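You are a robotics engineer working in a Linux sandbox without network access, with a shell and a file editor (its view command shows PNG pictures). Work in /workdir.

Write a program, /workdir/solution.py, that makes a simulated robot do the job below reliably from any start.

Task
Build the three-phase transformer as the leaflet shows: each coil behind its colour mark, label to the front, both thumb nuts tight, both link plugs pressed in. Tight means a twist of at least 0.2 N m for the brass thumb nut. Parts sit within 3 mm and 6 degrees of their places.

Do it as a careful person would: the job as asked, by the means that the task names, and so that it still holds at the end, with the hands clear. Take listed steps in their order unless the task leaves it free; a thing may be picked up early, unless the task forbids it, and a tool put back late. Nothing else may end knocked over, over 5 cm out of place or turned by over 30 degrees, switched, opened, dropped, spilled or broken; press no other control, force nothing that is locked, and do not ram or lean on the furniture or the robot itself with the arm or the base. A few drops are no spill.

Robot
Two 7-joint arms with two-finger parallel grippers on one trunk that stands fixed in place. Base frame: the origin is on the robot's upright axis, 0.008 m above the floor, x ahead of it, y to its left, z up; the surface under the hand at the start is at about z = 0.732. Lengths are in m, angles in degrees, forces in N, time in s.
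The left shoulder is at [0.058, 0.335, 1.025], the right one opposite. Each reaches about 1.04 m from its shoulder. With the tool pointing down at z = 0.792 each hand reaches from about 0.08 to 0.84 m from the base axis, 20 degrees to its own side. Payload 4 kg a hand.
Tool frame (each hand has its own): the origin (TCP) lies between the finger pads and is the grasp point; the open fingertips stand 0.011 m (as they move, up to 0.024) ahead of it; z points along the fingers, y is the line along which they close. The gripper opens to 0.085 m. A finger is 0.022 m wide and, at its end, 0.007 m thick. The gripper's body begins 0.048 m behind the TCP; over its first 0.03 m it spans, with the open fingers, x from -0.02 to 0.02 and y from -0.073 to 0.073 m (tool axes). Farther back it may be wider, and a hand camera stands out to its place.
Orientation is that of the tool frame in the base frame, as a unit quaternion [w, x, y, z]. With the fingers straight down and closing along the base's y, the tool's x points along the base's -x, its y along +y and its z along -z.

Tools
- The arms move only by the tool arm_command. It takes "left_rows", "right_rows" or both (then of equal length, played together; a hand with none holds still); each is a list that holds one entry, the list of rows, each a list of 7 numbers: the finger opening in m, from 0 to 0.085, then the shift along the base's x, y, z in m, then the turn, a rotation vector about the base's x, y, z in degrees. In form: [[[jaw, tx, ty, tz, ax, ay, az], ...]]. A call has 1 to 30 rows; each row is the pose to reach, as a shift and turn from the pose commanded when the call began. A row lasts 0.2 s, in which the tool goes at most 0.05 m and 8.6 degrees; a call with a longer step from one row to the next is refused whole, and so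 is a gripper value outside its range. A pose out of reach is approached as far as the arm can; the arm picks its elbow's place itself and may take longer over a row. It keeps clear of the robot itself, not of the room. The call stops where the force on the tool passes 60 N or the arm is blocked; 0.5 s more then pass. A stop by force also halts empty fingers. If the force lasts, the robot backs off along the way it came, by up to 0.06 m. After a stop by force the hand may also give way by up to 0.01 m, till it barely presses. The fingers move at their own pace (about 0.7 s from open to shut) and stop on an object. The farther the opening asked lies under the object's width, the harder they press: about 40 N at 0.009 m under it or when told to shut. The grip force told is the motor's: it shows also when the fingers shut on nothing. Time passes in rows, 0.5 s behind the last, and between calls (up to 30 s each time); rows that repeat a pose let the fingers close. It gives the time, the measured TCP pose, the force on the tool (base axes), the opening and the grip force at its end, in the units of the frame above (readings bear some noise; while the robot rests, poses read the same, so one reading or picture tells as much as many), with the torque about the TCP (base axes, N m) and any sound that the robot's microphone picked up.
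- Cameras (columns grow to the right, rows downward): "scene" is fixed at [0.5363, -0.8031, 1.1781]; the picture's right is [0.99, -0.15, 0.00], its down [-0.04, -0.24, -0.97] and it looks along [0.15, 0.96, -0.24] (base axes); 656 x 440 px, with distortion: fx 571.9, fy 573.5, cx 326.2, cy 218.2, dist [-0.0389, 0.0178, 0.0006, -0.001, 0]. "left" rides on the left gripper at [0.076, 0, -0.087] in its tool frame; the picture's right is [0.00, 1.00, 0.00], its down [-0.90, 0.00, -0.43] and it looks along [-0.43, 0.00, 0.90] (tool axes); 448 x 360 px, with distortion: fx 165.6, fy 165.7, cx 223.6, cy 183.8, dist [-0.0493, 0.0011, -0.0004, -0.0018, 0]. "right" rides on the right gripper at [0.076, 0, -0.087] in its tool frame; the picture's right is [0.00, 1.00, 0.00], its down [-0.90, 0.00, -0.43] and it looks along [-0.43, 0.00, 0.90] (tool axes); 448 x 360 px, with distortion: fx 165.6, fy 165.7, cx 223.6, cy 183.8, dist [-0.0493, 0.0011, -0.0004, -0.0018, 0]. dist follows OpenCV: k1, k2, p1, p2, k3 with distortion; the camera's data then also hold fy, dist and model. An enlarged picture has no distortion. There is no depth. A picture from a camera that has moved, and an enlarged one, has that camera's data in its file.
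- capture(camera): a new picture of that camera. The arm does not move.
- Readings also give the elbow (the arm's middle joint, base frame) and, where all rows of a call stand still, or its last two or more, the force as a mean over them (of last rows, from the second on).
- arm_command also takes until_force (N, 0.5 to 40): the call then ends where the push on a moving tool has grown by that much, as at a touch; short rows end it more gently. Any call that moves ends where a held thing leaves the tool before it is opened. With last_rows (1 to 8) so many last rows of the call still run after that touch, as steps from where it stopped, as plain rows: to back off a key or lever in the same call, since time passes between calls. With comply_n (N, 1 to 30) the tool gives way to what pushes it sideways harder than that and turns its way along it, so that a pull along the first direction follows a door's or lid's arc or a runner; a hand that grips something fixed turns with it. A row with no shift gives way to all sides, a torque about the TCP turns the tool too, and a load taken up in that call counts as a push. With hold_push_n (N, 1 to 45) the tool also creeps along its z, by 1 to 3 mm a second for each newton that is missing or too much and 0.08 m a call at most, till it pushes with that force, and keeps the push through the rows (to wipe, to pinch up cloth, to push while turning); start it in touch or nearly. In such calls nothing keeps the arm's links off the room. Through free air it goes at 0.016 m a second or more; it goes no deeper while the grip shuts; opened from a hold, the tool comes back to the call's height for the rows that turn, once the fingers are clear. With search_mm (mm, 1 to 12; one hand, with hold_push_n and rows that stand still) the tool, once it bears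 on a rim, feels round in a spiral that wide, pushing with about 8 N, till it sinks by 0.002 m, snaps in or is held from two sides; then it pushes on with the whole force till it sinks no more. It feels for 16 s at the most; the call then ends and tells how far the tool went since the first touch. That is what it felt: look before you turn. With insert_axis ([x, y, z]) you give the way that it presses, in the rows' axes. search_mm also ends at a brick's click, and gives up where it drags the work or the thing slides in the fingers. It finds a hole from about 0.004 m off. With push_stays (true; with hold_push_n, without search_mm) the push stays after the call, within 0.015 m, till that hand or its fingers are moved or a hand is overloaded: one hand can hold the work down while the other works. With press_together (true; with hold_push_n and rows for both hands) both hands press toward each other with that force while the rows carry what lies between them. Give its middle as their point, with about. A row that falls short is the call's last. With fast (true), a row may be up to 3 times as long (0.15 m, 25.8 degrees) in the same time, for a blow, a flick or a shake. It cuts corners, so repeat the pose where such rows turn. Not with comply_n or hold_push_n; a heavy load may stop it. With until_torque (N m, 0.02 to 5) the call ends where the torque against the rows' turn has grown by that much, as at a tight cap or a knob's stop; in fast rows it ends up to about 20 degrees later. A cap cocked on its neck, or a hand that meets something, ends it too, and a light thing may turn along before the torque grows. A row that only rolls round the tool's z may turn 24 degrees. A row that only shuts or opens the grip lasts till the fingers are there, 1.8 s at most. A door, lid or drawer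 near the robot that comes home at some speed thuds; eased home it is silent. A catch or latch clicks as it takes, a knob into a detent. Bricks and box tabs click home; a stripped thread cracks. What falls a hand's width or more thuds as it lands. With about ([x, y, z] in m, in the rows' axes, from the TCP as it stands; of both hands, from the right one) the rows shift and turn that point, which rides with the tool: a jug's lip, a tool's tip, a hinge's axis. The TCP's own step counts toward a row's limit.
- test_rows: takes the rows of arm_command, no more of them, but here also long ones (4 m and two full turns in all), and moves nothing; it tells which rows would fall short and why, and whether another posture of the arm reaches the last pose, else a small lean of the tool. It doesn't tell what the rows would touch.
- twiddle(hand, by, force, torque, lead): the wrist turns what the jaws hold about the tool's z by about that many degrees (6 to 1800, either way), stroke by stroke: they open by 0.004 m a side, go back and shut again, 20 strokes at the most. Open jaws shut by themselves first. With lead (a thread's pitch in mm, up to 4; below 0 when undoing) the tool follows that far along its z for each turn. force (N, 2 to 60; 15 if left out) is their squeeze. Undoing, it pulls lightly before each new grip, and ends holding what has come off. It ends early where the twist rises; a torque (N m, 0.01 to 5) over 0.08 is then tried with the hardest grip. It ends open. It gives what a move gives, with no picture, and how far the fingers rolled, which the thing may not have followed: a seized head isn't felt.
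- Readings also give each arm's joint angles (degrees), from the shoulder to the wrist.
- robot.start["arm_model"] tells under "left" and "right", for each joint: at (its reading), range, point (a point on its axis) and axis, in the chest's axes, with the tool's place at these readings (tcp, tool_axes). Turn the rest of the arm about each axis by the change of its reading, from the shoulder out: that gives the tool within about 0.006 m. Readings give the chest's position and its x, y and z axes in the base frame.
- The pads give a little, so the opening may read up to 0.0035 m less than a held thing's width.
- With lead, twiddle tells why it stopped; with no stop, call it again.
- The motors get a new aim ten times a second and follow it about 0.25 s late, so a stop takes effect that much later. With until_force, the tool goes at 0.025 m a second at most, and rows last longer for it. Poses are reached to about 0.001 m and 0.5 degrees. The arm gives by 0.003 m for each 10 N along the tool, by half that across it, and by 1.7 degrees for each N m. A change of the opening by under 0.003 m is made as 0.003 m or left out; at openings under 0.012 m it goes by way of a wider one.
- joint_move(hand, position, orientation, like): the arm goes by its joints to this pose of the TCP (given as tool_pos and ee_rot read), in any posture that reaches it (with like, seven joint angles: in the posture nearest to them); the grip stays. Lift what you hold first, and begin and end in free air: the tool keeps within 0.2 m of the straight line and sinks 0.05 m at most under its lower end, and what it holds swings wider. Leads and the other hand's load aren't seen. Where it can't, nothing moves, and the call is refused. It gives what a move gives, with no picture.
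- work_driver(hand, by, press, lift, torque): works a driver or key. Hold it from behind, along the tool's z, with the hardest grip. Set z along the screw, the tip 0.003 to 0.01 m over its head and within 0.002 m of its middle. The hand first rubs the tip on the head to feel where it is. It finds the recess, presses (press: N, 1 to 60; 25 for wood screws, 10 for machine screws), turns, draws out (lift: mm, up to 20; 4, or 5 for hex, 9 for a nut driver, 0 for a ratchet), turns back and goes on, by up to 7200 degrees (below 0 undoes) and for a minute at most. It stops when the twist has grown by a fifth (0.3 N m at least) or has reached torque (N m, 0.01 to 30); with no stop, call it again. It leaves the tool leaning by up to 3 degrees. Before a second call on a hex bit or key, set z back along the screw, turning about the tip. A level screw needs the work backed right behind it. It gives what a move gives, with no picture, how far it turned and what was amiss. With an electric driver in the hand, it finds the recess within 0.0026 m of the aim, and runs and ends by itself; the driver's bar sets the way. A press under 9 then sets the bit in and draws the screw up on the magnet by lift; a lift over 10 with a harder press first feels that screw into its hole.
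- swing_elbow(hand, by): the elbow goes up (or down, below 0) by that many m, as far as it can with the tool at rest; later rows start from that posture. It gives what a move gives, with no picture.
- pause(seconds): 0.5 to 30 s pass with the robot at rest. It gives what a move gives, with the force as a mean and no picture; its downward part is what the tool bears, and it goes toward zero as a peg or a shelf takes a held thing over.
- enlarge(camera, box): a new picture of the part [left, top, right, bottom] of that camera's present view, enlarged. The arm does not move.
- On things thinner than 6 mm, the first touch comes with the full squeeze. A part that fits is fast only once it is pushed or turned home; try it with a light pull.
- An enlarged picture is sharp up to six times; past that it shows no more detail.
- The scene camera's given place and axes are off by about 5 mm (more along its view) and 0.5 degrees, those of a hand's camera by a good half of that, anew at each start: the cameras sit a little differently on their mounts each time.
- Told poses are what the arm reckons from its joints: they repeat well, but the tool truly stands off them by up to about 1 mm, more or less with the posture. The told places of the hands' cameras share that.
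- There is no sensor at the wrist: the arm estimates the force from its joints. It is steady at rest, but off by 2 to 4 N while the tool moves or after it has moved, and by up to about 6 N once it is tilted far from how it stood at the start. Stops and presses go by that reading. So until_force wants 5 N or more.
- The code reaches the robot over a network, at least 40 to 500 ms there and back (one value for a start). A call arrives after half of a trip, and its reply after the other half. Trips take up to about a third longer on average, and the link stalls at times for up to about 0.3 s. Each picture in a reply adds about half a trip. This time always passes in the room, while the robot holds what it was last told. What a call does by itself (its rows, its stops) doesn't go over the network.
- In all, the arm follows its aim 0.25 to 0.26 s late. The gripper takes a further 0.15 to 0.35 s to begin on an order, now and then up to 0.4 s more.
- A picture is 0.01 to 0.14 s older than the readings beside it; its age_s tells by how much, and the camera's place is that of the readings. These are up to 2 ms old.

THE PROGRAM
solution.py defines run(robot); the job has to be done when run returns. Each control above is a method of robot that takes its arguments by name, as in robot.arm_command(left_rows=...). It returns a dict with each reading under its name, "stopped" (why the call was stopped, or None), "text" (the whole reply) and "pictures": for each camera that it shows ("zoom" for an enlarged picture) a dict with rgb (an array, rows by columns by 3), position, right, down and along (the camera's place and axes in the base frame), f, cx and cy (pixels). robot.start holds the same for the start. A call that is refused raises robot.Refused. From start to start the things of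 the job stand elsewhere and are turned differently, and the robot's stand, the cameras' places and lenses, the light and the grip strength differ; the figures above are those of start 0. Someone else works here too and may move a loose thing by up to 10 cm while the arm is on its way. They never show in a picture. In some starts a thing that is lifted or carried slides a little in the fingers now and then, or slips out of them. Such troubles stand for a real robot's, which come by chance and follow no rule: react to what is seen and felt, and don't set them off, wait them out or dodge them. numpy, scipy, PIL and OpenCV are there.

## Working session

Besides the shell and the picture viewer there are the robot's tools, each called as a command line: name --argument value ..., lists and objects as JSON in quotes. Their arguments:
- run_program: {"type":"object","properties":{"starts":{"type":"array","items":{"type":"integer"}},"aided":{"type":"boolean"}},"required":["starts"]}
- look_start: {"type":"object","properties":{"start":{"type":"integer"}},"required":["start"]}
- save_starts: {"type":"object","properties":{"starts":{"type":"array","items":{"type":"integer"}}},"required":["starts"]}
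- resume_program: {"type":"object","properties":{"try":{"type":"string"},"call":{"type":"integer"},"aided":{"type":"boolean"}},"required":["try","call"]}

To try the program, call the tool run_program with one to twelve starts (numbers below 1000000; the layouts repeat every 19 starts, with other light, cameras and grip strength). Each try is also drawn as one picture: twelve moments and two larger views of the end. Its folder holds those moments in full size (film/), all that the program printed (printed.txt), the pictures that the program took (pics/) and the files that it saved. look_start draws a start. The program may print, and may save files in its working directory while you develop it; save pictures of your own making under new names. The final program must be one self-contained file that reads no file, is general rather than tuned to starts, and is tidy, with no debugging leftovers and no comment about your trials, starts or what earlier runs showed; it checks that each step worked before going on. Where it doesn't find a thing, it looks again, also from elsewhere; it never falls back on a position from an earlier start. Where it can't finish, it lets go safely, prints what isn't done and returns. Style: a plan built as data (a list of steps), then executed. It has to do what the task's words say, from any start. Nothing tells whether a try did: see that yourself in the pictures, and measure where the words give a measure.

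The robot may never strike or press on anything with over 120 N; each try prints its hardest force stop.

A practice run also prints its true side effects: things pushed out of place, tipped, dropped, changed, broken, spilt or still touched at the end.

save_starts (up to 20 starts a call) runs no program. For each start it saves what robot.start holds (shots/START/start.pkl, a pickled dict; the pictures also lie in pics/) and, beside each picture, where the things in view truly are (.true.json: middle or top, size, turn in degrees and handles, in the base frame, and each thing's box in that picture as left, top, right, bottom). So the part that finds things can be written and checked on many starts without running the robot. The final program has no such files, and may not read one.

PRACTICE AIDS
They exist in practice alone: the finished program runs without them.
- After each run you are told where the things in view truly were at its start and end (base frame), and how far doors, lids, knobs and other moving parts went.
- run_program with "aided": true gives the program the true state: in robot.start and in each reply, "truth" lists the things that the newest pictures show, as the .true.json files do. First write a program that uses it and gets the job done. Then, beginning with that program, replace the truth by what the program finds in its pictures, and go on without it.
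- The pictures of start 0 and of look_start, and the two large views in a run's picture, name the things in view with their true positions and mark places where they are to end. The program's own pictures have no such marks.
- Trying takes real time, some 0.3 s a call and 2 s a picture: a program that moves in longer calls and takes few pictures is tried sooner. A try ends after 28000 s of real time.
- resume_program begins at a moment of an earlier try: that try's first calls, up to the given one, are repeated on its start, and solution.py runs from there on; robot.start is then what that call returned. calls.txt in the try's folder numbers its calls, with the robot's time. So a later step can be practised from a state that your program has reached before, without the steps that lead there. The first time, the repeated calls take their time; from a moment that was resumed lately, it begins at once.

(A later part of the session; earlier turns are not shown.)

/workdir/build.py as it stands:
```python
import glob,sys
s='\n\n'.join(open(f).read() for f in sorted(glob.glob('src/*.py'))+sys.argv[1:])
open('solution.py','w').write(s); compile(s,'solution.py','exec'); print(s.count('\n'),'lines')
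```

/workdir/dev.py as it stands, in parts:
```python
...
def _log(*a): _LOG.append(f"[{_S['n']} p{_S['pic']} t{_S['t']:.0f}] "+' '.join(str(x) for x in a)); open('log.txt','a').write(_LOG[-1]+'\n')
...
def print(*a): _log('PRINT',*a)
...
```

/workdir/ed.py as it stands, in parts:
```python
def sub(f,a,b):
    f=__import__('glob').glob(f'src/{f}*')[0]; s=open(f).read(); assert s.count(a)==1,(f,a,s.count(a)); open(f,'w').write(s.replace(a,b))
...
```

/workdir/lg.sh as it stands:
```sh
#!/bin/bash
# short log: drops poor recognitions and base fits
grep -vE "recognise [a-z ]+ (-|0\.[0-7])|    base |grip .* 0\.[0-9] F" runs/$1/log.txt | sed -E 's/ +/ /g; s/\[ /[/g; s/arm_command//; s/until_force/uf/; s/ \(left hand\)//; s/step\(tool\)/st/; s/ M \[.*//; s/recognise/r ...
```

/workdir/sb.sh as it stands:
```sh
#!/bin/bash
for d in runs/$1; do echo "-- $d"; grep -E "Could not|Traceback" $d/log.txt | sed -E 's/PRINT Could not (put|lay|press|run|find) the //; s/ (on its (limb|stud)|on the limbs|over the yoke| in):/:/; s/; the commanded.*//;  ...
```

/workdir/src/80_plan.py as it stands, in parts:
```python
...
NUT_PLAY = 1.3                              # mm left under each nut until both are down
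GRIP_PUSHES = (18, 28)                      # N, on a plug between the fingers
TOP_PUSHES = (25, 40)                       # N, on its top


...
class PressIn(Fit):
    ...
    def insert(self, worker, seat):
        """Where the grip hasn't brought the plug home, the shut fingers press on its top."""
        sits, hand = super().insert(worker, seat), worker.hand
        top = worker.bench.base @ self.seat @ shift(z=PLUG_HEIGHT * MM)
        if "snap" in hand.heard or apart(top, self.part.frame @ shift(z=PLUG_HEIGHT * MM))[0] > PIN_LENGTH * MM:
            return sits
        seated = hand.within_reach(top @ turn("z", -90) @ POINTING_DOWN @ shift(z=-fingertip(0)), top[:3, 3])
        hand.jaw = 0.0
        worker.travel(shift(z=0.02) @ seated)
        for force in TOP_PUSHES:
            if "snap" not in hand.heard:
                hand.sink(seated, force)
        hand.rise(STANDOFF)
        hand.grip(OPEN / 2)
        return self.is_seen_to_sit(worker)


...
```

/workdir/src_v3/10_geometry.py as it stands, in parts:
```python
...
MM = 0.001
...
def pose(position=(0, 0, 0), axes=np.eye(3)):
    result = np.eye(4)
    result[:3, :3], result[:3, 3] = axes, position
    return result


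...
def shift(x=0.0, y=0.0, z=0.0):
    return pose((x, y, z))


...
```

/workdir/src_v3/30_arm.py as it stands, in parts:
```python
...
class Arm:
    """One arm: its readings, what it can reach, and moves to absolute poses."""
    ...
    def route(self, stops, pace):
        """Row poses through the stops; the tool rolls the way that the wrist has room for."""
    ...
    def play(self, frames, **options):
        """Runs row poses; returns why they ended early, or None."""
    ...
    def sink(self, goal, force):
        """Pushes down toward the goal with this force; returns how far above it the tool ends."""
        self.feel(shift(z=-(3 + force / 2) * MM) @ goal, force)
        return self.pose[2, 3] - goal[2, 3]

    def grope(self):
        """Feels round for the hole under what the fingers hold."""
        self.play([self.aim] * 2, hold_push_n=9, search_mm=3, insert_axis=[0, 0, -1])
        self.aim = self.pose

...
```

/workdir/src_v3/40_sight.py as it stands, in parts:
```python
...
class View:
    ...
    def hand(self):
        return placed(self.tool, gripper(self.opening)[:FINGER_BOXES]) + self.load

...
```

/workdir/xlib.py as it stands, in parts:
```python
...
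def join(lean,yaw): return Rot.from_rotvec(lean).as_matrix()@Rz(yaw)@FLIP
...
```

```bash
cd /workdir && ls runs/039_start17 && sed -n '136,148p' runs/039_start17/calls.txt | cut -c1-220 && cat dev.py | head -120
```

```text
calls.txt
film
film.png
fol_0054_29.pkl
fol_0063_31.pkl
fol_0067_34.pkl
fol_0076_42.pkl
fol_0080_45.pkl
fol_0089_53.pkl
fol_0093_56.pkl
fol_0101_65.pkl
fol_0108_72.pkl
fol_0118_79.pkl
fol_0127_81.pkl
fol_0131_84.pkl
fol_0139_93.pkl
fol_0146_100.pkl
fol_0156_107.pkl
fol_0165_109.pkl
fol_0169_112.pkl
fol_0177_121.pkl
fol_0184_128.pkl
fol_0194_134.pkl
fol_0203_136.pkl
fol_0207_139.pkl
fol_0216_147.pkl
fol_0220_150.pkl
fol_0228_159.pkl
fol_0235_166.pkl
fol_0245_173.pkl
fol_0254_175.pkl
fol_0258_178.pkl
fol_0267_186.pkl
fol_0271_189.pkl
fol_0271_190.pkl
fol_0279_199.pkl
fol_0286_206.pkl
fol_0296_213.pkl
fol_0305_215.pkl
fol_0309_218.pkl
fol_0317_227.pkl
fol_0324_234.pkl
fol_0335_242.pkl
fol_0343_244.pkl
fol_0347_247.pkl
fol_0355_256.pkl
fol_0362_263.pkl
fol_0372_271.pkl
fol_0381_273.pkl
fol_0385_276.pkl
fol_0394_284.pkl
fol_0398_287.pkl
fol_0406_296.pkl
fol_0413_303.pkl
joints.txt
log.txt
pics
printed.txt
rec_0045_18.pkl
rec_0051_20.pkl
rec_0051_21.pkl
rec_0051_22.pkl
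rec_0051_23.pkl
rec_0051_24.pkl
rec_0051_25.pkl
rec_0051_26.pkl
rec_0051_27.pkl
rec_0115_74.pkl
rec_0115_75.pkl
rec_0115_76.pkl
rec_0153_102.pkl
rec_0153_103.pkl
rec_0153_104.pkl
rec_0191_130.pkl
rec_0191_131.pkl
rec_0242_168.pkl
rec_0242_169.pkl
rec_0242_170.pkl
rec_0293_208.pkl
rec_0293_209.pkl
rec_0293_210.pkl
rec_0331_237.pkl
rec_0331_238.pkl
rec_0331_239.pkl
rec_0331_240.pkl
rec_0369_265.pkl
rec_0369_266.pkl
rec_0369_267.pkl
rec_0369_268.pkl
relief_0051.png
relief_0115.png
relief_0153.png
relief_0191.png
relief_0242.png
relief_0293.png
relief_0331.png
relief_0369.png
solution.py
136 255.3 s arm_command
137 257.1 s arm_command
138 258.8 s arm_command
139 259.1 s enlarge
140 259.8 s test_rows
141 262.3 s arm_command
142 265.2 s arm_command
143 267.5 s arm_command
144 269.4 s arm_command
145 271.4 s arm_command
146 271.6 s enlarge
147 272.4 s test_rows
148 277.5 s arm_command
# ---- development harness (not part of the final program) ----
import pickle as _pk, traceback as _tb, time as _time
np.set_printoptions(precision=1, suppress=True, linewidth=220)
_MODEL={"left": {"at": [4.45, 16.89, 36.57, 84.08, -10.02, 82.26, -147.75], "range": [[-175.0, 175.0], [-126.0, 126.0], [-175.0, 175.0], [2.0, 145.0], [-175.0, 175.0], [-117.0, 117.0], [-175.0, 175.0]], "point": [[0.06, 0.33, -0.1284], [0.0604, 0.3354, 0.0], [0.1218, 0.337, 0.2013], [0.186, 0.3269, 0.4015], [0.3639, 0.4318, 0.3726], [0.4527, 0.4877, 0.3585], [0.453, 0.4877, 0.191]], "axis": [[0.0, 0.0, -1.0], [0.0775, 0.997, 0.0], [0.2896, -0.0225, 0.9569], [-0.5061, 0.845, 0.1731], [0.8379, 0.5292, -0.1335], [-0.5339, 0.8455, 0.0006], [0.0008, 0.0012, -1.0]], "slides": [False, False, False, False, False, False, False], "tcp": [0.4531, 0.4879, 0.049], "tool_axes": [[-1.0, -0.0003, -0.0008], [-0.0003, 1.0, 0.0012], [0.0008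, 0.0012, -1.0]]}, "right": {"at": [9.55, 29.19, 47.87, 83.72, -21.74, 76.73, -140.36], "range": [[-175.0, 175.0], [-126.0, 126.0], [-175.0, 175.0], [2.0, 145.0], [-175.0, 175.0], [-117.0, 117.0], [-175.0, 175.0]], "point": [[0.06, -0.33, -0.1284], [0.0609, -0.3353, 0.0], [0.1631, -0.3246, 0.1837], [0.2677, -0.3026, 0.365], [0.4271, -0.4273, 0.3148], [0.5066, -0.493, 0.2905], [0.5065, -0.493, 0.123]], "axis": [[0.0, 0.0, 1.0], [-0.166, 0.9861, 0.0], [-0.4809, -0.081, -0.873], [0.5272, 0.7689, -0.3617], [-0.749, 0.6215, 0.2297], [0.6384, 0.7697, -0.0013], [0.001, 0.0009, 1.0]], "slides": [False, False, False, False, False, False, False], "tcp": [0.5064, -0.4931, -0.019], "tool_axes": [[-1.0, 0.0005, 0.001], [0.0005, 1.0, -0.0009], [-0.001, -0.0009, -1.0]]}}
_LOG=[]; _S=dict(n=0,pic=0,truth={},t=0)
def _log(*a): _LOG.append(f"[{_S['n']} p{_S['pic']} t{_S['t']:.0f}] "+' '.join(str(x) for x in a)); open('log.txt','a').write(_LOG[-1]+'\n')
def _md(s): return np.r_[s[:3]*1e3,np.degrees(s[3:])]
class _Robot:
    def __init__(s,r):
        s.r=r; s.start=r.start; s.Refused=r.Refused
        if r.start['time']>0:
            w=r.start['left_grip_width']; st=dict(r.arm_command(left_rows=[[[min(w+.01,.085),0,0,.02*k,0,0,0] for k in [0,0,0,*range(9),8]]]))
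            st['pictures']={c:r.capture(camera=c)['pictures'][c] for c in('left','right')}
            st['arm_model']=_MODEL; s.start=st
    def __getattr__(s,name):
        def call(**k):
            try: r=getattr(s.r,name)(**k)
            except s.Refused as e: _log('REFUSED',name,e); raise
            _S['n']+=1; _S['pic']+=len(r.get('pictures') or ()); _S['t']=r.get('time',_S['t'])
            for nm in {t['name'] for t in r.get('truth') or []}:
                if r.get('pictures'): _S['truth'][nm]=[t for t in r['truth'] if t['name']==nm]
            side=k.get('hand') or ('left' if 'left_rows' in k else 'right')
            extra={a:b for a,b in r.items() if a not in s.start and a not in('truth',) and 'allow' not in a and 'stop' not in a and not a.startswith(('left_','right_')) and name!='enlarge' and a!='every row is in reach'}
            opts={a:b for a,b in k.items() if 'rows' not in a}
            if name not in('enlarge','capture') and (opts and opts!={'until_force':8} or r.get('stopped') or extra):
                _log(' ',name,opts,'| stop:',str(r.get('stopped')).split('; the commanded')[0].replace('the force on the tool changed by as much as was asked','TOUCH').replace('stopped in ',''),'|',extra or '',np.array(r.get(side+'_tool_pos',0))*1e3,'F',r.get(side+'_contact_force'),'M',r.get(side+'_moment'),'w',r.get(side+'_grip_width'),r.get(side+'_grip_force'))
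            if side+'_joint angles' in r and name!='enlarge': open('joints.txt','a').write(f"{_S['n']} {name} {side} {r[side+'_joint angles']} {r[side+'_tool_pos']}\n")
            if name=='twiddle' and r.get('stopped'): _log('   TEXT',[l for l in r['text'].split('\n') if not l.startswith(('left','right','chest','time'))])
            return r
        return call
def _vs(kind,frame):
    m=apply(frame,kind.shape.middle); ts=[t for nm,l in _S['truth'].items() if nm.endswith(kind.name) for t in l]
    if not ts: return f'at {m*1e3} yaw {heading(frame[:3,0]):.0f} tilt {tilt(frame):.0f}'
    t=min(ts,key=lambda t:norm(m-t['centre'])); return f"at {m*1e3} err {(m-t['centre'])*1e3} dyaw {wrap(heading(frame[:3,0])-t['yaw']):.0f} tilt {tilt(frame):.0f}/{t['tilt']}"
_KIND={id(k.shape):k for k in [*COILS.values(),IRON_YOKE,CLAMP_BAR,THUMB_NUT,LINK_PLUG,PLUG_HOLDER]}
def _dump(tag,views,**k):
    _pk.dump(dict(views=[dict(rgb=v.rgb,focus=v.focus,centre=v.centre,size=v.size,told=v.told,opening=v.opening) for v in views],eye=dict(mount=views[0].eye.mount,correction=views[0].eye.correction,tint=views[0].eye.tint),truth=_S['truth'],**k),open(f"{tag}_{_S['n']:04d}_{len(_LOG)}.pkl",'wb'))
def _wrap(owner,name,after):
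    f=owner[name] if isinstance(owner,dict) else getattr(owner,name)
    def g(*a,**k):
        t0=_time.process_time(); r=f(*a,**k); _S['dt']=_time.process_time()-t0; after(r,*a,**k); return r
    owner.__setitem__(name,g) if isinstance(owner,dict) else setattr(owner,name,g)
def _a(r,views,kind,spot,level,blockers,*a): _log('recognise',kind.name,f'{r[1]:.2f} col {colour_fit(views,kind.shape,r[0]):.2f}',_vs(kind,r[0])); _dump('rec',views,kind=kind.name,spot=spot,level=level,blockers=blockers,result=r)
_wrap(globals(),'recognise',_a)
def _a(r,views,shape,guess,slack,blockers):
    if any(f.name=='recognise' for f in _tb.extract_stack()): return
    k=_KIND[id(shape)]; T=inv(views[0].tool); _log('follow',k.name,f'{r[1]:.2f} col {colour_fit(views,shape,r[0]):.2f}','step(tool)',_md(step_between(T@guess@shift(*shape.middle),T@r[0]@shift(*shape.middle))),_vs(k,r[0])); _dump('fol',views,kind=k.name,guess=guess,slack=slack,blockers=blockers,result=r)
_wrap(globals(),'follow',_a)
def _a(r,views,shape,guess,slack,blockers,*a,**k):
    if shape is BASE and not k: _log('   base',f'{r[1]:.2f}',np.round(_md(step_between(guess,r[0])),2).tolist())
_wrap(globals(),'fit_edges',_a)
_wrap(globals(),'fit_mount',lambda r,views,eye,base,b:_log('mount',eye.side,np.round(_md(step_between(np.eye(4),eye.correction)),2).tolist(),'base',r[:3,3]*1e3,round(heading(r[:3,0]),1),round(tilt(r),2)))
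def _a(r,hands,bench,part,step,m,gap):
    if r is None: _log('leg NONE',gap); return
    d=lambda T:f"lean {180-tilt(T):.0f} roll {wrap(lean_and_yaw(T)[1]-r.hand.bearing(T[:3,3])):.0f}"
    _log('leg',r.hand.side,'last' if r.last else f'via {r.end[:3,3]*1e3} tilt {tilt(r.end):.0f}','tips',apply(r.hold,(0,0,fingertip(r.width)))*1e3,'w',r.width,'| pick',d(r.start@r.hold),f'tipped {apart(r.start,part.frame)[1]:.0f}','| put',d(r.end@r.hold),f"{_S['dt']:.1f}s")
    k,c=bench.reliefs(); cv2.imwrite(f"relief_{_S['n']:04d}.png",np.uint8(np.clip(np.dstack([k.heights[::2,::2]*0+(k.heights[::2,::2]>0)*255,k.heights[::2,::2]*1800,np.sqrt(c.heights/.27)*255]),0,255))[::-1])
_wrap(globals(),'plan_leg',_a)
_wrap(globals(),'plan_shove',lambda r,h,b,p,m:_log('shove',r[0][:3,3]*1e3,r[1][:3,3]*1e3,'part',p.middle*1e3,f"{_S['dt']:.1f}s"))
_wrap(Arm,'sink',lambda r,s,g,f:_log(f'sink {f} gap {r*1e3:.1f}',s.force))
_wrap(Screw,'centre',lambda r,*a:_log(f'nut gap {r*1e3:.1f}'))
_wrap(Fit,'sits',lambda r,s,b,*a:norm((inv(b.base@s.seat)@s.part.frame)[:3,3])<.02 and _log('sits',r,_md(step_between(np.eye(4),inv(b.base@s.seat)@s.part.frame))))
_wrap(Worker,'survey',lambda r,s:_log('survey'))
_wrap(Arm,'grip',lambda r,s,o:_log('grip',round(o*1e3,1),'->',round(s.opening*1e3,1),s.read('grip_force'),'F',s.force))
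_wrap(Arm,'untwist',lambda r,s:_log('UNTWIST',s.side,s.read('joint angles')))
_wrap(Bench,'disown',lambda r,s,p:_log('DISOWN',p.kind.name,_vs(p.kind,p.frame)))
_wrap(globals(),'plan_pass',lambda r,h,b,p,roll,m,g:_log('PASS',round(tilt(roll)),r and (r.hand.side,r.hold[:3,3]*1e3,r.end[:3,3]*1e3)))
_wrap(globals(),'settle',lambda r,views,kind,*a:len(views)>2 and _log('inspect',kind.name,f'{r[1]:.2f}',_vs(kind,r[0])))
_wrap(Worker,'examine',lambda r,s,k,p:r is None and _log('nothing at',p*1e3))
_pc=np.percentile
def _a(r,view,yoke):
    along, across = np.meshgrid(np.arange(-48, 48, 0.5), np.arange(-8, 8, 0.25))
    top = sample(np.float32(view.rgb).mean(2), view.project(apply(yoke, np.dstack([along, across, np.full_like(along, 24)]) * MM))).reshape(64, 8, -1).mean(2) + 1
    _log('sheets',r,np.abs(np.hanning(64) * np.exp(1j * np.pi * across[:, 0]) / 16 @ (top / top.mean(0) - 1))*1e3)
_wrap(globals(),'shows_sheets',_a)
_co=carry_out
def carry_out(worker,step,*a):
    _log('=====',step.text); return _co(worker,step,*a)
_print=print
def print(*a): _log('PRINT',*a)
ONLY=None
_mp=make_plan
def make_plan():
    P=_mp()
    if not ONLY: return P
    def fake(s):
        def do(w):
            if isinstance(s,Fit) and s.kind is not THUMB_NUT and FAKE: w.bench.parts.append(Part(s.kind,w.bench.base@s.seat,True))
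        return Look('skip',do)
    return [s if any(o in s.text for o in ONLY+('transformer base',)) else fake(s) for s in P]
_run=run
def run(robot):
    t0=_time.time()
    try: _run(_Robot(robot))
    except Exception: _log(_tb.format_exc())
    _print(_LOG[-1][-300:],'| setbacks',sum('Could not' in l for l in _LOG),'real',round(_time.time()-t0))
```

```bash
cd /workdir && cat > solution.py <<'EOF'
import numpy as np
def run(robot):
    r=robot.start; print(r['left_tool_pos'],r['left_contact_force'],r['left_grip_width'])
    def go(rows,**k):
        r=robot.arm_command(left_rows=[[[0,*x,0,0,0] for x in rows]],**k)
        print(np.round(np.array(r['left_tool_pos'])*1e3,1),r['left_ee_rot'],r['left_contact_force'],r['left_moment'],r['left_grip_width'],r.get('heard'),r['stopped'],flush=True); return r
    go([(0,0,-.004*k) for k in (1,2,3,3)])
    for i in range(9):
        r=go([(0,0,-.001*k) for k in (1,2,3,3,3)])
        if r['stopped'] or 'snap' in str(r.get('heard')): break
    go([(0,0,.01*k) for k in range(1,8)])
EOF
```

```text
(no output)
```

resume_program --try "039_start17" --call 141 --aided true

```text
start 17: the program ran to its end; ended at 282 s after 11 calls; force stops 0; side effects: none; picture: runs/040_start17/film.png
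truly, at the start (base frame, m): yellow coil middle [0.749, 0.332, 0.776], turned 164.0 degrees; green coil middle [0.86, 0.212, 0.776], turned -60.0 degrees; red coil middle [0.601, 0.32, 0.776], turned -144.0 degrees; iron yoke middle [0.731, 0.442, 0.762], turned 0.0 degrees; clamp bar middle [0.835, 0.021, 0.757], turned -99.0 degrees; brass thumb nut middle [0.723, -0.044, 0.758], turned -105.0 degrees; link plug middle [0.602, -0.045, 0.776], turned -101.0 degrees; brass thumb nut middle [0.746, -0.122, 0.758], turned -74.0 degrees; link plug middle [0.651, -0.055, 0.776], turned -101.0 degrees; green terminal block middle [0.572, -0.155, 0.765], turned -95.0 degrees; orange plug-in relay middle [0.559, -0.22, 0.77], turned -107.0 degrees; orange terminal block middle [0.642, -0.168, 0.765], turned -108.0 degrees; blue plug-in relay middle [0.63, -0.233, 0.77], turned -96.0 degrees; blue plug-in relay middle [0.548, -0.282, 0.77], turned -93.0 degrees; fuse cartridge middle [0.714, -0.183, 0.775], turned -101.0 degrees; orange plug-in relay middle [0.618, -0.296, 0.77], turned -111.0 degrees
truly, at the end (base frame, m): yellow coil middle [0.749, 0.332, 0.776], turned 164.0 degrees; green coil middle [0.86, 0.212, 0.776], turned -60.0 degrees; red coil middle [0.601, 0.32, 0.776], turned -144.0 degrees; iron yoke middle [0.731, 0.442, 0.762], turned 0.0 degrees; clamp bar middle [0.835, 0.021, 0.757], turned -99.0 degrees; brass thumb nut middle [0.723, -0.044, 0.758], turned -105.0 degrees; link plug middle [0.641, 0.163, 0.791], turned -101.0 degrees; brass thumb nut middle [0.746, -0.122, 0.758], turned -74.0 degrees; link plug middle [0.651, -0.055, 0.776], turned -101.0 degrees; transformer base middle [0.685, 0.127, 0.817], turned -101.0 degrees; green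 terminal block middle [0.572, -0.155, 0.765], turned -95.0 degrees; orange terminal block middle [0.642, -0.168, 0.765], turned -108.0 degrees; fuse cartridge middle [0.714, -0.183, 0.775], turned -101.0 degrees; leaflet middle [1.029, 0.116, 0.882], turned -100.0 degrees; porcelain fuse cap middle [0.786, -0.193, 0.77], turned -21.0 degrees; blue plug-in relay middle [0.548, -0.282, 0.77], turned -93.0 degrees
[0.6408, 0.1629, 0.8484] [-0.1, 1.2, 1.5] 0.0
[640.9 163.  836.7] [0.0, 0.091, 0.996, 0.003] [0.2, 2.0, 1.6] [-0.23, -0.02, 0.02] 0.0 None None
[640.8 162.9 834. ] [0.0, 0.091, 0.996, 0.003] [0.8, 1.6, 2.4] [-0.12, 0.1, 0.07] 0.0 None None
[641.  162.9 832.4] [0.0, 0.091, 0.996, 0.003] [0.7, 1.8, 2.9] [-0.12, 0.23, -0.07] 0.0 None None
[641.2 162.8 832.4] [0.001, 0.091, 0.996, 0.003] [-0.8, 2.5, 7.3] [-0.11, 0.25, -0.11] 0.0 None None
[641.3 162.8 832.4] [0.002, 0.092, 0.996, 0.002] [-0.6, 2.4, 11.3] [-0.17, 0.26, -0.09] 0.0 None None
[641.9 162.7 832.5] [0.002, 0.092, 0.996, 0.002] [-1.7, 2.5, 15.6] [-0.04, 0.36, -0.14] 0.0 None None
[642.8 162.5 832.4] [0.004, 0.092, 0.996, 0.002] [-2.2, 2.8, 19.8] [-0.08, 0.34, -0.14] 0.0 None None
[642.9 162.4 832.4] [0.004, 0.092, 0.996, 0.002] [-3.2, 3.5, 24.5] [-0.11, 0.4, -0.14] 0.0 None None
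[643.2 162.4 832.2] [0.005, 0.092, 0.996, 0.002] [-4.5, 4.0, 28.6] [-0.03, 0.47, -0.13] 0.0 None None
[643.2 162.6 831.1] [0.005, 0.092, 0.996, 0.003] [-6.8, 4.1, 32.0] [0.0, 0.32, -0.13] 0.0 None None
[640.5 162.7 879.6] [0.0, 0.092, 0.996, 0.003] [-0.4, 2.5, -1.1] [-0.18, -0.13, -0.01] 0.0 None None
```

```bash
cd /workdir && cat ed.py tight.py mk.sh && grep -n "def nudged" -A8 src/10_geometry.py && grep -n "def step_between" -A6 src/10_geometry.py && grep -n "def shift" -A4 src/10_geometry.py && grep -n "sink(" src/*
```

```text
def sub(f,a,b):
    f=__import__('glob').glob(f'src/{f}*')[0]; s=open(f).read(); assert s.count(a)==1,(f,a,s.count(a)); open(f,'w').write(s.replace(a,b))
def between(f,a,b,new):
    f=__import__('glob').glob(f'src/{f}*')[0]; s=open(f).read(); i=s.index(a); j=s.index(b,i) if b else len(s); open(f,'w').write(s[:i]+new+s[j:])
# practice only: lays each plug into a tight spot on the base first
_ins=Fit.insert; _laid=set()
def _insert(s,w,seat):
    if s.text in _laid: return _ins(s,w,seat)
    _laid.add(s.text); rng=_S.setdefault('rng',np.random.default_rng(int(abs(w.bench.base.sum())*1e6))); h=w.hand
    f=w.bench.base@shift(np.sign(s.place[0])*rng.uniform(.056,.072),rng.uniform(-.036,-.028),.019)@turn('z',90+rng.uniform(-35,35))@turn('x',rng.choice([-12,12]))
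    w.travel(h.within_reach(shift(z=.1)@f@w.hold)); h.feel(f@w.hold,6); w.release(); raise Setback('TEST LAID')
Fit.insert=_insert; ATTEMPTS=7
_co2=carry_out
def carry_out(worker,step,*a):
    if not _co2(worker,step,*a): _print('FAILED',step.text)
    return True
#!/bin/bash
# mk.sh [words...] : dev build, optionally only the steps naming these words
python3 build.py dev.py
if [ $# -gt 0 ]; then printf "ONLY=(%s); FAKE=%s\n" "$(printf "'%s'," "$@")" "${FAKE:-True}" >> solution.py; fi
28:def nudged(frame, step):
29-    """The pose shifted by step[:3] and turned in place by the rotation vector step[3:] (rad)."""
30-    return pose(frame[:3, 3] + step[:3], Rotation.from_rotvec(step[3:]).as_matrix() @ frame[:3, :3])
31-
32-
33-def step_between(first, second):
34-    spin = Rotation.from_matrix(second[:3, :3] @ first[:3, :3].T).as_rotvec()
35-    return np.r_[second[:3, 3] - first[:3, 3], spin]
36-
33:def step_between(first, second):
34-    spin = Rotation.from_matrix(second[:3, :3] @ first[:3, :3].T).as_rotvec()
35-    return np.r_[second[:3, 3] - first[:3, 3], spin]
36-
37-
38-def apart(first, second):
39-    """Distance and angle between two poses."""
20:def shift(x=0.0, y=0.0, z=0.0):
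21-    return pose((x, y, z))
22-
23-
24-def apply(frame, points):
src/30_arm.py:199:    def sink(self, goal, force):
src/80_plan.py:56:        return hand.sink(seated, 8) < 3 * MM
src/80_plan.py:99:        if hand.sink(seated, 7) > entered:
src/80_plan.py:101:        return all("snap" in hand.heard or hand.sink(seated, force) < entered for force in GRIP_PUSHES)
src/80_plan.py:114:                hand.sink(seated, force)
```

```bash
cd /workdir && cp -r src src_v4 && python3 - <<'EOF'
from ed import *
sub('30','''    def grope(self):''','''    def press(self, goal, force):
        """Bears down toward the goal until something snaps or this force is reached, straight as the arm yields."""
        start, idle = self.pose, self.force
        for _ in range(20):
            push = self.force - idle
            missing = (12 if "snap" in self.heard else force) - push[2]
            if missing < 0 or self.pose[2, 3] < goal[2, 3] - 2 * MM:
                break
            aside = (start - self.pose)[:2, 3] + 0.2 * MM * push[:2]
            deeper = shift(*aside, -np.clip(missing / 3, 2, 6) * MM) @ self.aim
            if self.play(self.route([deeper] * 3, 0.002)):
                break
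        self.play(self.route([self.pose], 0.01))

    def grope(self):''')
sub('80','''GRIP_PUSHES = (18, 28)                      # N, on a plug between the fingers
TOP_PUSHES = (25, 40)                       # N, on its top
''','''PLUG_PUSH = 50                              # N at most
''')
sub('80','''        return all("snap" in hand.heard or hand.sink(seated, force) < entered for force in GRIP_PUSHES)
''','''            if hand.sink(seated, 15) > entered:
                return False
        hand.press(seated, PLUG_PUSH)
        return True
''')
sub('80','''        for force in TOP_PUSHES:
            if "snap" not in hand.heard:
                hand.sink(seated, force)
''','''        hand.sink(seated, 7)
        hand.press(seated, PLUG_PUSH)
''')
EOF
cat >> dev.py <<'EOF'
_press=Arm.press
def _p(s,g,f):
    tr=[]; play=s.play; p0=s.pose; f0=s.force
    def pl(*a,**k):
        r=play(*a,**k); d=s.force-f0; tr.append(f"{d[2]:.0f}({norm(d[:2]):.0f},{norm((s.pose-p0)[:2,3])*1e3:.1f})>{(s.pose-g)[2,3]*1e3:.1f}"+'*'*('snap' in str(s.reading.get('heard')))); return r
    s.play=pl
    try: _press(s,g,f)
    finally: del s.play
    _log('PRESS','top' if s.jaw==0 else 'grip',' '.join(tr))
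Arm.press=_p
EOF
./mk.sh plug; tail -2 solution.py
```

```text
2143 lines
Arm.press=_p
ONLY=('plug',); FAKE=True
```

run_program --starts '[17,1,8,12,309,318]' --aided true

```text
start 17: the program ran to its end; ended at 220 s after 120 calls; force stops 0; side effects: none; picture: runs/041_start17/film.png
truly, at the start (base frame, m): yellow coil middle [0.749, 0.332, 0.776], turned 164.0 degrees; green coil middle [0.86, 0.212, 0.776], turned -60.0 degrees; red coil middle [0.601, 0.32, 0.776], turned -144.0 degrees; iron yoke middle [0.731, 0.442, 0.762], turned 0.0 degrees; clamp bar middle [0.835, 0.021, 0.757], turned -99.0 degrees; brass thumb nut middle [0.723, -0.044, 0.758], turned -105.0 degrees; link plug middle [0.602, -0.045, 0.776], turned -101.0 degrees; brass thumb nut middle [0.746, -0.122, 0.758], turned -74.0 degrees; link plug middle [0.651, -0.055, 0.776], turned -101.0 degrees; green terminal block middle [0.572, -0.155, 0.765], turned -95.0 degrees; orange plug-in relay middle [0.559, -0.22, 0.77], turned -107.0 degrees; orange terminal block middle [0.642, -0.168, 0.765], turned -108.0 degrees; blue plug-in relay middle [0.63, -0.233, 0.77], turned -96.0 degrees; blue plug-in relay middle [0.548, -0.282, 0.77], turned -93.0 degrees; fuse cartridge middle [0.714, -0.183, 0.775], turned -101.0 degrees; orange plug-in relay middle [0.618, -0.296, 0.77], turned -111.0 degrees
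truly, at the end (base frame, m): yellow coil middle [0.749, 0.332, 0.776], turned 164.0 degrees; green coil middle [0.86, 0.212, 0.776], turned -60.0 degrees; red coil middle [0.601, 0.32, 0.776], turned -144.0 degrees; iron yoke middle [0.731, 0.442, 0.762], turned 0.0 degrees; clamp bar middle [0.835, 0.021, 0.757], turned -99.0 degrees; brass thumb nut middle [0.723, -0.044, 0.758], turned -105.0 degrees; link plug middle [0.631, 0.109, 0.786], turned 79.0 degrees; brass thumb nut middle [0.746, -0.122, 0.758], turned -74.0 degrees; link plug middle [0.641, 0.163, 0.786], turned -101.0 degrees; green practice plug middle [0.349, 0.663, 0.756], turned -11.0 degrees; blue plug-in relay middle [0.548, -0.282, 0.77], turned -93.0 degrees; orange plug-in relay middle [0.618, -0.296, 0.77], turned -111.0 degrees; orange plug-in relay middle [0.559, -0.22, 0.77], turned -107.0 degrees
[120 p34 t220] PRINT The transformer is built. | setbacks 0 real 264

start 1: the program ran to its end; ended at 199 s after 114 calls; force stops 0; side effects: none; picture: runs/041_start1/film.png
truly, at the start (base frame, m): yellow coil middle [0.565, 0.49, 0.776], turned -94.0 degrees; green coil middle [0.657, 0.499, 0.776], turned -124.0 degrees; red coil middle [0.456, 0.418, 0.776], turned -103.0 degrees; iron yoke middle [0.577, 0.649, 0.762], turned 105.0 degrees; clamp bar middle [0.708, 0.245, 0.757], turned -95.0 degrees; brass thumb nut middle [0.618, 0.068, 0.758], turned 151.0 degrees; link plug middle [0.513, 0.058, 0.776], turned -87.0 degrees; brass thumb nut middle [0.715, 0.044, 0.758], turned -89.0 degrees; link plug middle [0.563, 0.061, 0.776], turned -87.0 degrees; blue plug-in relay middle [0.517, -0.185, 0.77], turned -79.0 degrees; orange plug-in relay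 middle [0.588, -0.181, 0.77], turned -97.0 degrees; fuse cartridge middle [0.661, -0.177, 0.775], turned -87.0 degrees; orange plug-in relay middle [0.513, -0.121, 0.77], turned -93.0 degrees; burnt coil middle [0.604, -0.838, 0.767], turned -79.0 degrees; blue plug-in relay middle [0.585, -0.117, 0.77], turned -82.0 degrees; porcelain fuse cap middle [0.734, -0.173, 0.77], turned -87.0 degrees
truly, at the end (base frame, m): yellow coil middle [0.565, 0.49, 0.776], turned -94.0 degrees; green coil middle [0.657, 0.499, 0.776], turned -124.0 degrees; red coil middle [0.456, 0.418, 0.776], turned -103.0 degrees; iron yoke middle [0.577, 0.649, 0.762], turned 105.0 degrees; clamp bar middle [0.708, 0.245, 0.757], turned -95.0 degrees; brass thumb nut middle [0.618, 0.068, 0.758], turned 151.0 degrees; link plug middle [0.501, 0.27, 0.786], turned 93.0 degrees; brass thumb nut middle [0.715, 0.044, 0.758], turned -89.0 degrees; link plug middle [0.504, 0.216, 0.787], turned -87.0 degrees; transformer base middle [0.552, 0.246, 0.817], turned -87.0 degrees; green practice plug middle [0.098, 0.685, 0.756], turned 3.0 degrees; blue plug-in relay middle [0.517, -0.185, 0.77], turned -79.0 degrees
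[114 p34 t199] PRINT The transformer is built. | setbacks 0 real 237

start 8: the program ran to its end; ended at 245 s after 124 calls; force stops 0; side effects: none; picture: runs/041_start8/film.png
truly, at the start (base frame, m): yellow coil middle [0.602, 0.557, 0.761], turned -79.0 degrees; green coil middle [0.744, 0.531, 0.761], turned -71.0 degrees; red coil middle [0.515, 0.518, 0.761], turned -102.0 degrees; iron yoke middle [0.443, 0.657, 0.747], turned 159.0 degrees; clamp bar middle [0.719, 0.365, 0.742], turned 93.0 degrees; brass thumb nut middle [0.741, 0.199, 0.743], turned -116.0 degrees; link plug middle [0.584, 0.144, 0.761], turned -80.0 degrees; brass thumb nut middle [0.815, 0.175, 0.743], turned -47.0 degrees; link plug middle [0.633, 0.153, 0.761], turned -80.0 degrees; green terminal block middle [0.594, 0.031, 0.75], turned -74.0 degrees; orange plug-in relay middle [0.606, -0.034, 0.755], turned -86.0 degrees; blue plug-in relay middle [0.617, -0.097, 0.755], turned -72.0 degrees; orange terminal block middle [0.665, 0.044, 0.75], turned -87.0 degrees; blue plug-in relay middle [0.677, -0.021, 0.755], turned -75.0 degrees; transformer base middle [0.601, 0.335, 0.802], turned -80.0 degrees; orange plug-in relay middle [0.688, -0.084, 0.755], turned -90.0 degrees
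truly, at the end (base frame, m): yellow coil middle [0.602, 0.557, 0.761], turned -79.0 degrees; green coil middle [0.744, 0.531, 0.761], turned -71.0 degrees; red coil middle [0.515, 0.518, 0.761], turned -102.0 degrees; iron yoke middle [0.443, 0.657, 0.747], turned 159.0 degrees; clamp bar middle [0.719, 0.365, 0.742], turned 93.0 degrees; brass thumb nut middle [0.741, 0.199, 0.743], turned -116.0 degrees; link plug middle [0.547, 0.352, 0.772], turned 100.0 degrees; brass thumb nut middle [0.815, 0.175, 0.743], turned -47.0 degrees; link plug middle [0.557, 0.299, 0.772], turned -80.0 degrees; transformer base middle [0.601, 0.335, 0.802], turned -80.0 degrees
[124 p36 t245] PRINT The transformer is built. | setbacks 0 real 284

start 12: the program ran to its end; ended at 2136 s after 879 calls; force stops 0; side effects: none; picture: runs/041_start12/film.png
truly, at the start (base frame, m): yellow coil middle [0.631, 0.465, 0.758], turned -72.0 degrees; green coil middle [0.769, 0.428, 0.758], turned -27.0 degrees; red coil middle [0.513, 0.473, 0.758], turned -71.0 degrees; iron yoke middle [0.605, 0.586, 0.744], turned -146.0 degrees; clamp bar middle [0.819, 0.225, 0.739], turned -63.0 degrees; brass thumb nut middle [0.701, 0.106, 0.74], turned -86.0 degrees; link plug middle [0.6, 0.112, 0.758], turned -83.0 degrees; brass thumb nut middle [0.765, 0.075, 0.74], turned 153.0 degrees; link plug middle [0.649, 0.118, 0.758], turned -83.0 degrees; transformer base middle [0.628, 0.302, 0.799], turned -83.0 degrees
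truly, at the end (base frame, m): yellow coil middle [0.631, 0.465, 0.758], turned -72.0 degrees; green coil middle [0.769, 0.428, 0.758], turned -27.0 degrees; red coil middle [0.513, 0.473, 0.758], turned -71.0 degrees; iron yoke middle [0.605, 0.586, 0.744], turned -146.0 degrees; clamp bar middle [0.819, 0.225, 0.739], turned -63.0 degrees; brass thumb nut middle [0.701, 0.106, 0.74], turned -86.0 degrees; link plug middle [0.599, 0.308, 0.755], turned 164.0 degrees; brass thumb nut middle [0.765, 0.075, 0.74], turned 153.0 degrees; link plug middle [0.575, 0.323, 0.769], turned -83.0 degrees; green practice plug middle [0.147, 0.713, 0.738], turned 7.0 degrees; transformer base middle [0.628, 0.302, 0.799], turned -83.0 degrees
[879 p193 t2136] PRINT Not done: press the right link plug in | setbacks 14 real 1871

start 309: the program ran to its end; ended at 295 s after 155 calls; force stops 0; side effects: none; picture: runs/041_start309/film.png
truly, at the start (base frame, m): yellow coil middle [0.648, 0.367, 0.761], turned -102.0 degrees; green coil middle [0.764, 0.365, 0.761], turned -118.0 degrees; red coil middle [0.421, 0.316, 0.761], turned -52.0 degrees; iron yoke middle [0.788, 0.461, 0.747], turned -152.0 degrees; clamp bar middle [0.712, 0.201, 0.742], turned -92.0 degrees; brass thumb nut middle [0.686, 0.057, 0.743], turned -96.0 degrees; link plug middle [0.529, -0.013, 0.761], turned -92.0 degrees; brass thumb nut middle [0.684, -0.012, 0.743], turned -98.0 degrees; link plug middle [0.606, -0.008, 0.747], turned 54.0 degrees; green terminal block middle [0.515, -0.125, 0.75], turned -86.0 degrees; orange plug-in relay middle [0.512, -0.191, 0.755], turned -98.0 degrees; orange terminal block middle [0.587, -0.128, 0.75], turned -99.0 degrees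; blue plug-in relay middle [0.51, -0.255, 0.755], turned -84.0 degrees; blue plug-in relay middle [0.584, -0.194, 0.755], turned -87.0 degrees; transformer base middle [0.587, 0.17, 0.802], turned -92.0 degrees; fuse cartridge middle [0.66, -0.133, 0.76], turned -92.0 degrees
truly, at the end (base frame, m): yellow coil middle [0.648, 0.367, 0.761], turned -102.0 degrees; green coil middle [0.764, 0.365, 0.761], turned -118.0 degrees; red coil middle [0.421, 0.316, 0.761], turned -52.0 degrees; iron yoke middle [0.788, 0.461, 0.747], turned -152.0 degrees; clamp bar middle [0.712, 0.201, 0.742], turned -92.0 degrees; brass thumb nut middle [0.686, 0.057, 0.743], turned -96.0 degrees; link plug middle [0.538, 0.199, 0.771], turned 88.0 degrees; brass thumb nut middle [0.684, -0.012, 0.743], turned -98.0 degrees; link plug middle [0.536, 0.145, 0.771], turned 88.0 degrees; green practice plug middle [0.176, 0.651, 0.741], turned -2.0 degrees; blue plug-in relay middle [0.51, -0.255, 0.755], turned -84.0 degrees; orange plug-in relay middle [0.582, -0.258, 0.755], turned -102.0 degrees
[155 p43 t295] PRINT The transformer is built. | setbacks 0 real 356

start 318: the program ran to its end; ended at 301 s after 154 calls; force stops 0; side effects: none; picture: runs/041_start318/film.png
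truly, at the start (base frame, m): yellow coil middle [0.671, 0.582, 0.76], turned -75.0 degrees; green coil middle [0.745, 0.603, 0.76], turned -158.0 degrees; red coil middle [0.548, 0.532, 0.76], turned 12.0 degrees; iron yoke middle [0.671, 0.754, 0.746], turned -31.0 degrees; clamp bar middle [0.833, 0.459, 0.742], turned 109.0 degrees; brass thumb nut middle [0.81, 0.302, 0.742], turned -132.0 degrees; link plug middle [0.682, 0.175, 0.749], turned 69.0 degrees; brass thumb nut middle [0.825, 0.19, 0.742], turned -71.0 degrees; link plug middle [0.715, 0.199, 0.761], turned -80.0 degrees; green terminal block middle [0.675, 0.078, 0.749], turned -74.0 degrees; orange plug-in relay middle [0.686, 0.013, 0.755], turned -86.0 degrees; blue plug-in relay middle [0.696, -0.05, 0.755], turned -72.0 degrees
truly, at the end (base frame, m): yellow coil middle [0.671, 0.582, 0.76], turned -75.0 degrees; green coil middle [0.745, 0.603, 0.76], turned -158.0 degrees; red coil middle [0.548, 0.532, 0.76], turned 12.0 degrees; iron yoke middle [0.671, 0.754, 0.746], turned -31.0 degrees; clamp bar middle [0.833, 0.459, 0.742], turned 109.0 degrees; brass thumb nut middle [0.81, 0.302, 0.742], turned -132.0 degrees; link plug middle [0.64, 0.346, 0.771], turned 99.0 degrees; brass thumb nut middle [0.825, 0.19, 0.742], turned -71.0 degrees; link plug middle [0.631, 0.4, 0.771], turned 100.0 degrees; green practice plug middle [0.185, 0.769, 0.74], turned 10.0 degrees
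[154 p43 t301] PRINT The transformer is built. | setbacks 0 real 358
```

```bash
cd /workdir && grep -H PRESS runs/041_*/log.txt | sed 's/runs.041_start//;s/.log.txt//' | cut -c1-260; ./sb.sh '041_start12' 150; ./lg.sh 041_start12 170 | sed -n '20,60p'
```

```text
1:[75 p23 t134] PRESS grip 12(3,0.4)>5.9 23(6,0.4)>4.9 24(6,0.7)>-0.1* 1(0,0.8)>-0.1
1:[107 p33 t188] PRESS grip 11(3,0.1)>5.0 15(2,0.2)>0.7* -1(2,0.2)>0.8
12:[183 p49 t382] PRESS grip 10(4,0.3)>4.8 14(5,0.6)>0.2* 2(1,0.5)>0.3
17:[77 p23 t138] PRESS grip 10(4,0.1)>5.8 18(5,0.4)>5.7 24(7,0.1)>4.7 25(6,0.2)>0.1* -1(3,0.2)>0.2
17:[113 p33 t208] PRESS grip 9(1,0.1)>6.1 18(4,0.1)>6.1 24(6,0.2)>5.1 27(3,0.1)>0.4* 1(4,0.1)>0.4
309:[73 p23 t115] PRESS grip 12(4,0.0)>6.0 19(6,0.2)>4.9 20(5,0.6)>0.2* -1(0,0.5)>0.2
309:[148 p42 t282] PRESS grip 10(5,0.1)>3.6 21(8,0.3)>3.4 30(10,0.2)>2.7 39(8,0.2)>2.0 43(7,0.3)>1.5 45(7,0.4)>0.7 46(3,0.3)>-0.6 30(2,0.6)>-9.6* -1(2,0.6)>-9.4
318:[76 p23 t133] PRESS grip 10(2,0.1)>5.7 20(5,0.2)>5.6 27(6,0.4)>4.6 28(5,0.8)>-0.1* -0(2,0.8)>-0.1
318:[147 p42 t289] PRESS grip 9(4,0.1)>5.1 18(6,0.5)>4.3 26(9,0.6)>2.9 26(6,0.5)>-1.6* -0(1,0.9)>-1.5
8:[82 p25 t147] PRESS grip 11(4,0.1)>5.1 22(5,0.2)>5.1 32(7,0.4)>4.2 37(7,0.4)>0.2* 1(0,0.5)>0.2
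8:[117 p35 t234] PRESS grip 12(5,0.1)>4.5 23(6,0.4)>4.4 27(6,0.4)>-0.2* 1(0,0.3)>-0.1
-- runs/041_start12
[60 p17] left plug in: MEE (row 12 : the held thing left the tool
    x2
[203 p53] right plug in: MEE (row 8 : the held thing left the tool
[325 p77] right plug in: the plug doesn't come to sit in its place
    x4
[791 p169] right plug in: there is no way to take the plug
    x7
[75 p21 t132] rec plug 1.69 col 0.97 err [1.2 -0.1 0.6] dyaw -179 tilt 90/90
[75 p21 t132] rec plug 1.00 col -0.00 err [0.6 0. 0.8] dyaw -0 tilt 0/0
[81 p23 t148] fol plug 1.69 col 0.94 st [0. 0. -0.3 0. 0. 0.1] err [1. -0.1 0.9] dyaw 180 tilt 90/90
[81 p23 t148] inspect plug 1.69 err [1. -0.1 0.9] dyaw 180 tilt 90/90
[81 p23 t148] leg left via [429.4 214.1 741. ] tilt 90 tips [0. -0.7 18. ] w 0.031 | pick lean 8 roll -60 tipped 180 | put lean 8 roll -67 6.4s
[84 p24 t161] fol plug 1.81 col 0.94 st [0.2 0.3 -0.1 0.1 -0.2 0. ] err [0.7 -0.3 1. ] dyaw -0 tilt 90/90
[87 p24 t169] grip 19.0 -> 30.7 42.6 F [0.1 -0.4 -0.5]
[92 p26 t176] fol plug 1.73 col 0.82 st [0.6 -0. -0.4 0.2 0.1 -0.2] err [0.2 -0.4 0.3] dyaw 0 tilt 90/90
[94 p26 t182]  {'uf': 6} | stop: row 13: TOUCH | [426.9 228.8 761.6] F [1.5, -0.8, -0.3]
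[102 p28 t194] rec plug 1.62 col 0.95 err [0.7 -0. 0.7] dyaw -180 tilt 90/90
[102 p28 t194] rec plug 1.62 col 0.95 err [0.7 -0. 0.8] dyaw -180 tilt 90/90
[108 p30 t209] fol plug 1.66 col 0.94 st [-0. 0. 0.1 0. 0. 0.1] err [0.8 0.1 0.4] dyaw -180 tilt 90/90
[108 p30 t209] inspect plug 1.66 err [0.8 0.1 0.4] dyaw -180 tilt 90/90
[108 p30 t209] leg left last tips [-0. 4. 20.] w 0.031 | pick lean 52 roll -70 tipped 180 | put lean 38 roll -172 5.7s
[111 p31 t223] fol plug 1.70 col 0.94 st [0.4 0. -0.4 0. 0. 0.2] err [0.8 0.2 0.9] dyaw -0 tilt 90/90
[114 p31 t231] grip 19.0 -> 30.7 42.8 F [0. 1.6 -0.7]
[117 p31 t237]  {} | stop: row 14: the held thing left the tool | [498.1 290.5 826.1] F [0.4, 0.4, -1.3]
[117 p31 t237] PRINT Could not press the left plug in: a move ended early (stopped in row 14: the held thing left the tool; the commanded pose is now the measured one)
[126 p33 t252] rec plug 1.79 col 0.96 err [1.2 0. -0.3] dyaw -180 tilt 90/90
[126 p33 t252] rec plug 1.79 col 0.96 err [1.2 -0. -0.2] dyaw -180 tilt 90/90
[126 p33 t252] rec plug 1.79 col 0.96 err [1.2 -0. -0.3] dyaw -180 tilt 90/90
[126 p33 t252] rec plug 1.79 col 0.96 err [1.2 0. -0.2] dyaw -180 tilt 90/90
[132 p35 t270] fol plug 1.27 col 0.81 st [-0.2 0. -0.5 -0. -0. -0.2] err [1.1 0. 0.3] dyaw -180 tilt 90/90
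[132 p35 t270] inspect plug 1.78 err [1.3 0. -0.2] dyaw -180 tilt 90/90
[132 p35 t270] leg left via [429.4 214.1 741. ] tilt 90 tips [-0. 2. 23.] w 0.031 | pick lean 28 roll 96 tipped 0 | put lean 0 roll -68 5.3s
[136 p36 t285] fol plug 1.78 col 0.95 st [-0.5 0.1 -0.9 0. 0.4 -0.2] err [1. -0.5 0.6] dyaw -180 tilt 90/90
[139 p36 t293] grip 19.0 -> 30.7 42.7 F [0.5 -0.7 -0.1]
[145 p38 t304] fol plug 1.73 col 0.85 st [-0.6 -0.1 0. 0.2 0.1 -0.3] err [0.4 -0.9 -0.2] dyaw 180 tilt 90/90
[147 p38 t310]  {'uf': 6} | stop: row 14: TOUCH | [427.2 236.4 764.6] F [-0.3, 0.2, 0.4]
[155 p40 t321] rec plug 1.65 col 0.95 err [0.4 0.2 0.6] dyaw 1 tilt 90/90
[161 p42 t336] fol plug 1.58 col 0.94 st [-0. 0. 0. 0. 0. 0.2] err [0.4 0.3 0.5] dyaw -0 tilt 90/90
[161 p42 t336] inspect plug 1.58 err [0.4 0.3 0.5] dyaw -0 tilt 90/90
[161 p42 t336] leg left last tips [-0. 4. 20.] w 0.031 | pick lean 52 roll -70 tipped 180 | put lean 38 roll -172 5.8s
[164 p43 t349] fol plug 1.73 col 0.94 st [0.2 0.2 -0.1 -0.1 0.1 0. ] err [0.2 0.1 0.7] dyaw 180 tilt 90/90
[167 p43 t357] grip 19.0 -> 30.7 42.8 F [1. 2.3 0.1]
[173 p45 t367] fol plug 1.60 col 0.80 st [0.2 -0. -0.3 0. -0.6 -0. ] err [0.5 -0.1 0.4] dyaw -180 tilt 1/0
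[175 p46 t371]  {'uf': 15} | stop: None | [557.3 319.8 804.8] F [1.7, 0.6, 0.0]
[177 p48 t371] fol plug 1.61 col 0.84 st [-0.2 0. 0.1 -0. 0.1 0. ] err [0.4 -0.9 -0. ] dyaw 180 tilt 0/0
[179 p49 t375]  {'uf': 15} | stop: None | [557.4 319.8 805. ] F [1.7, 0.7, 0.0]
[180 p49 t377]  {'uf': 7} | stop: row 5: TOUCH | [556.9 320.2 794.9] F [0.5, -0.2, -1.9]
[180 p49 t377] sink 7 gap 4.9 [0.5 -0.2 -1.9]
```

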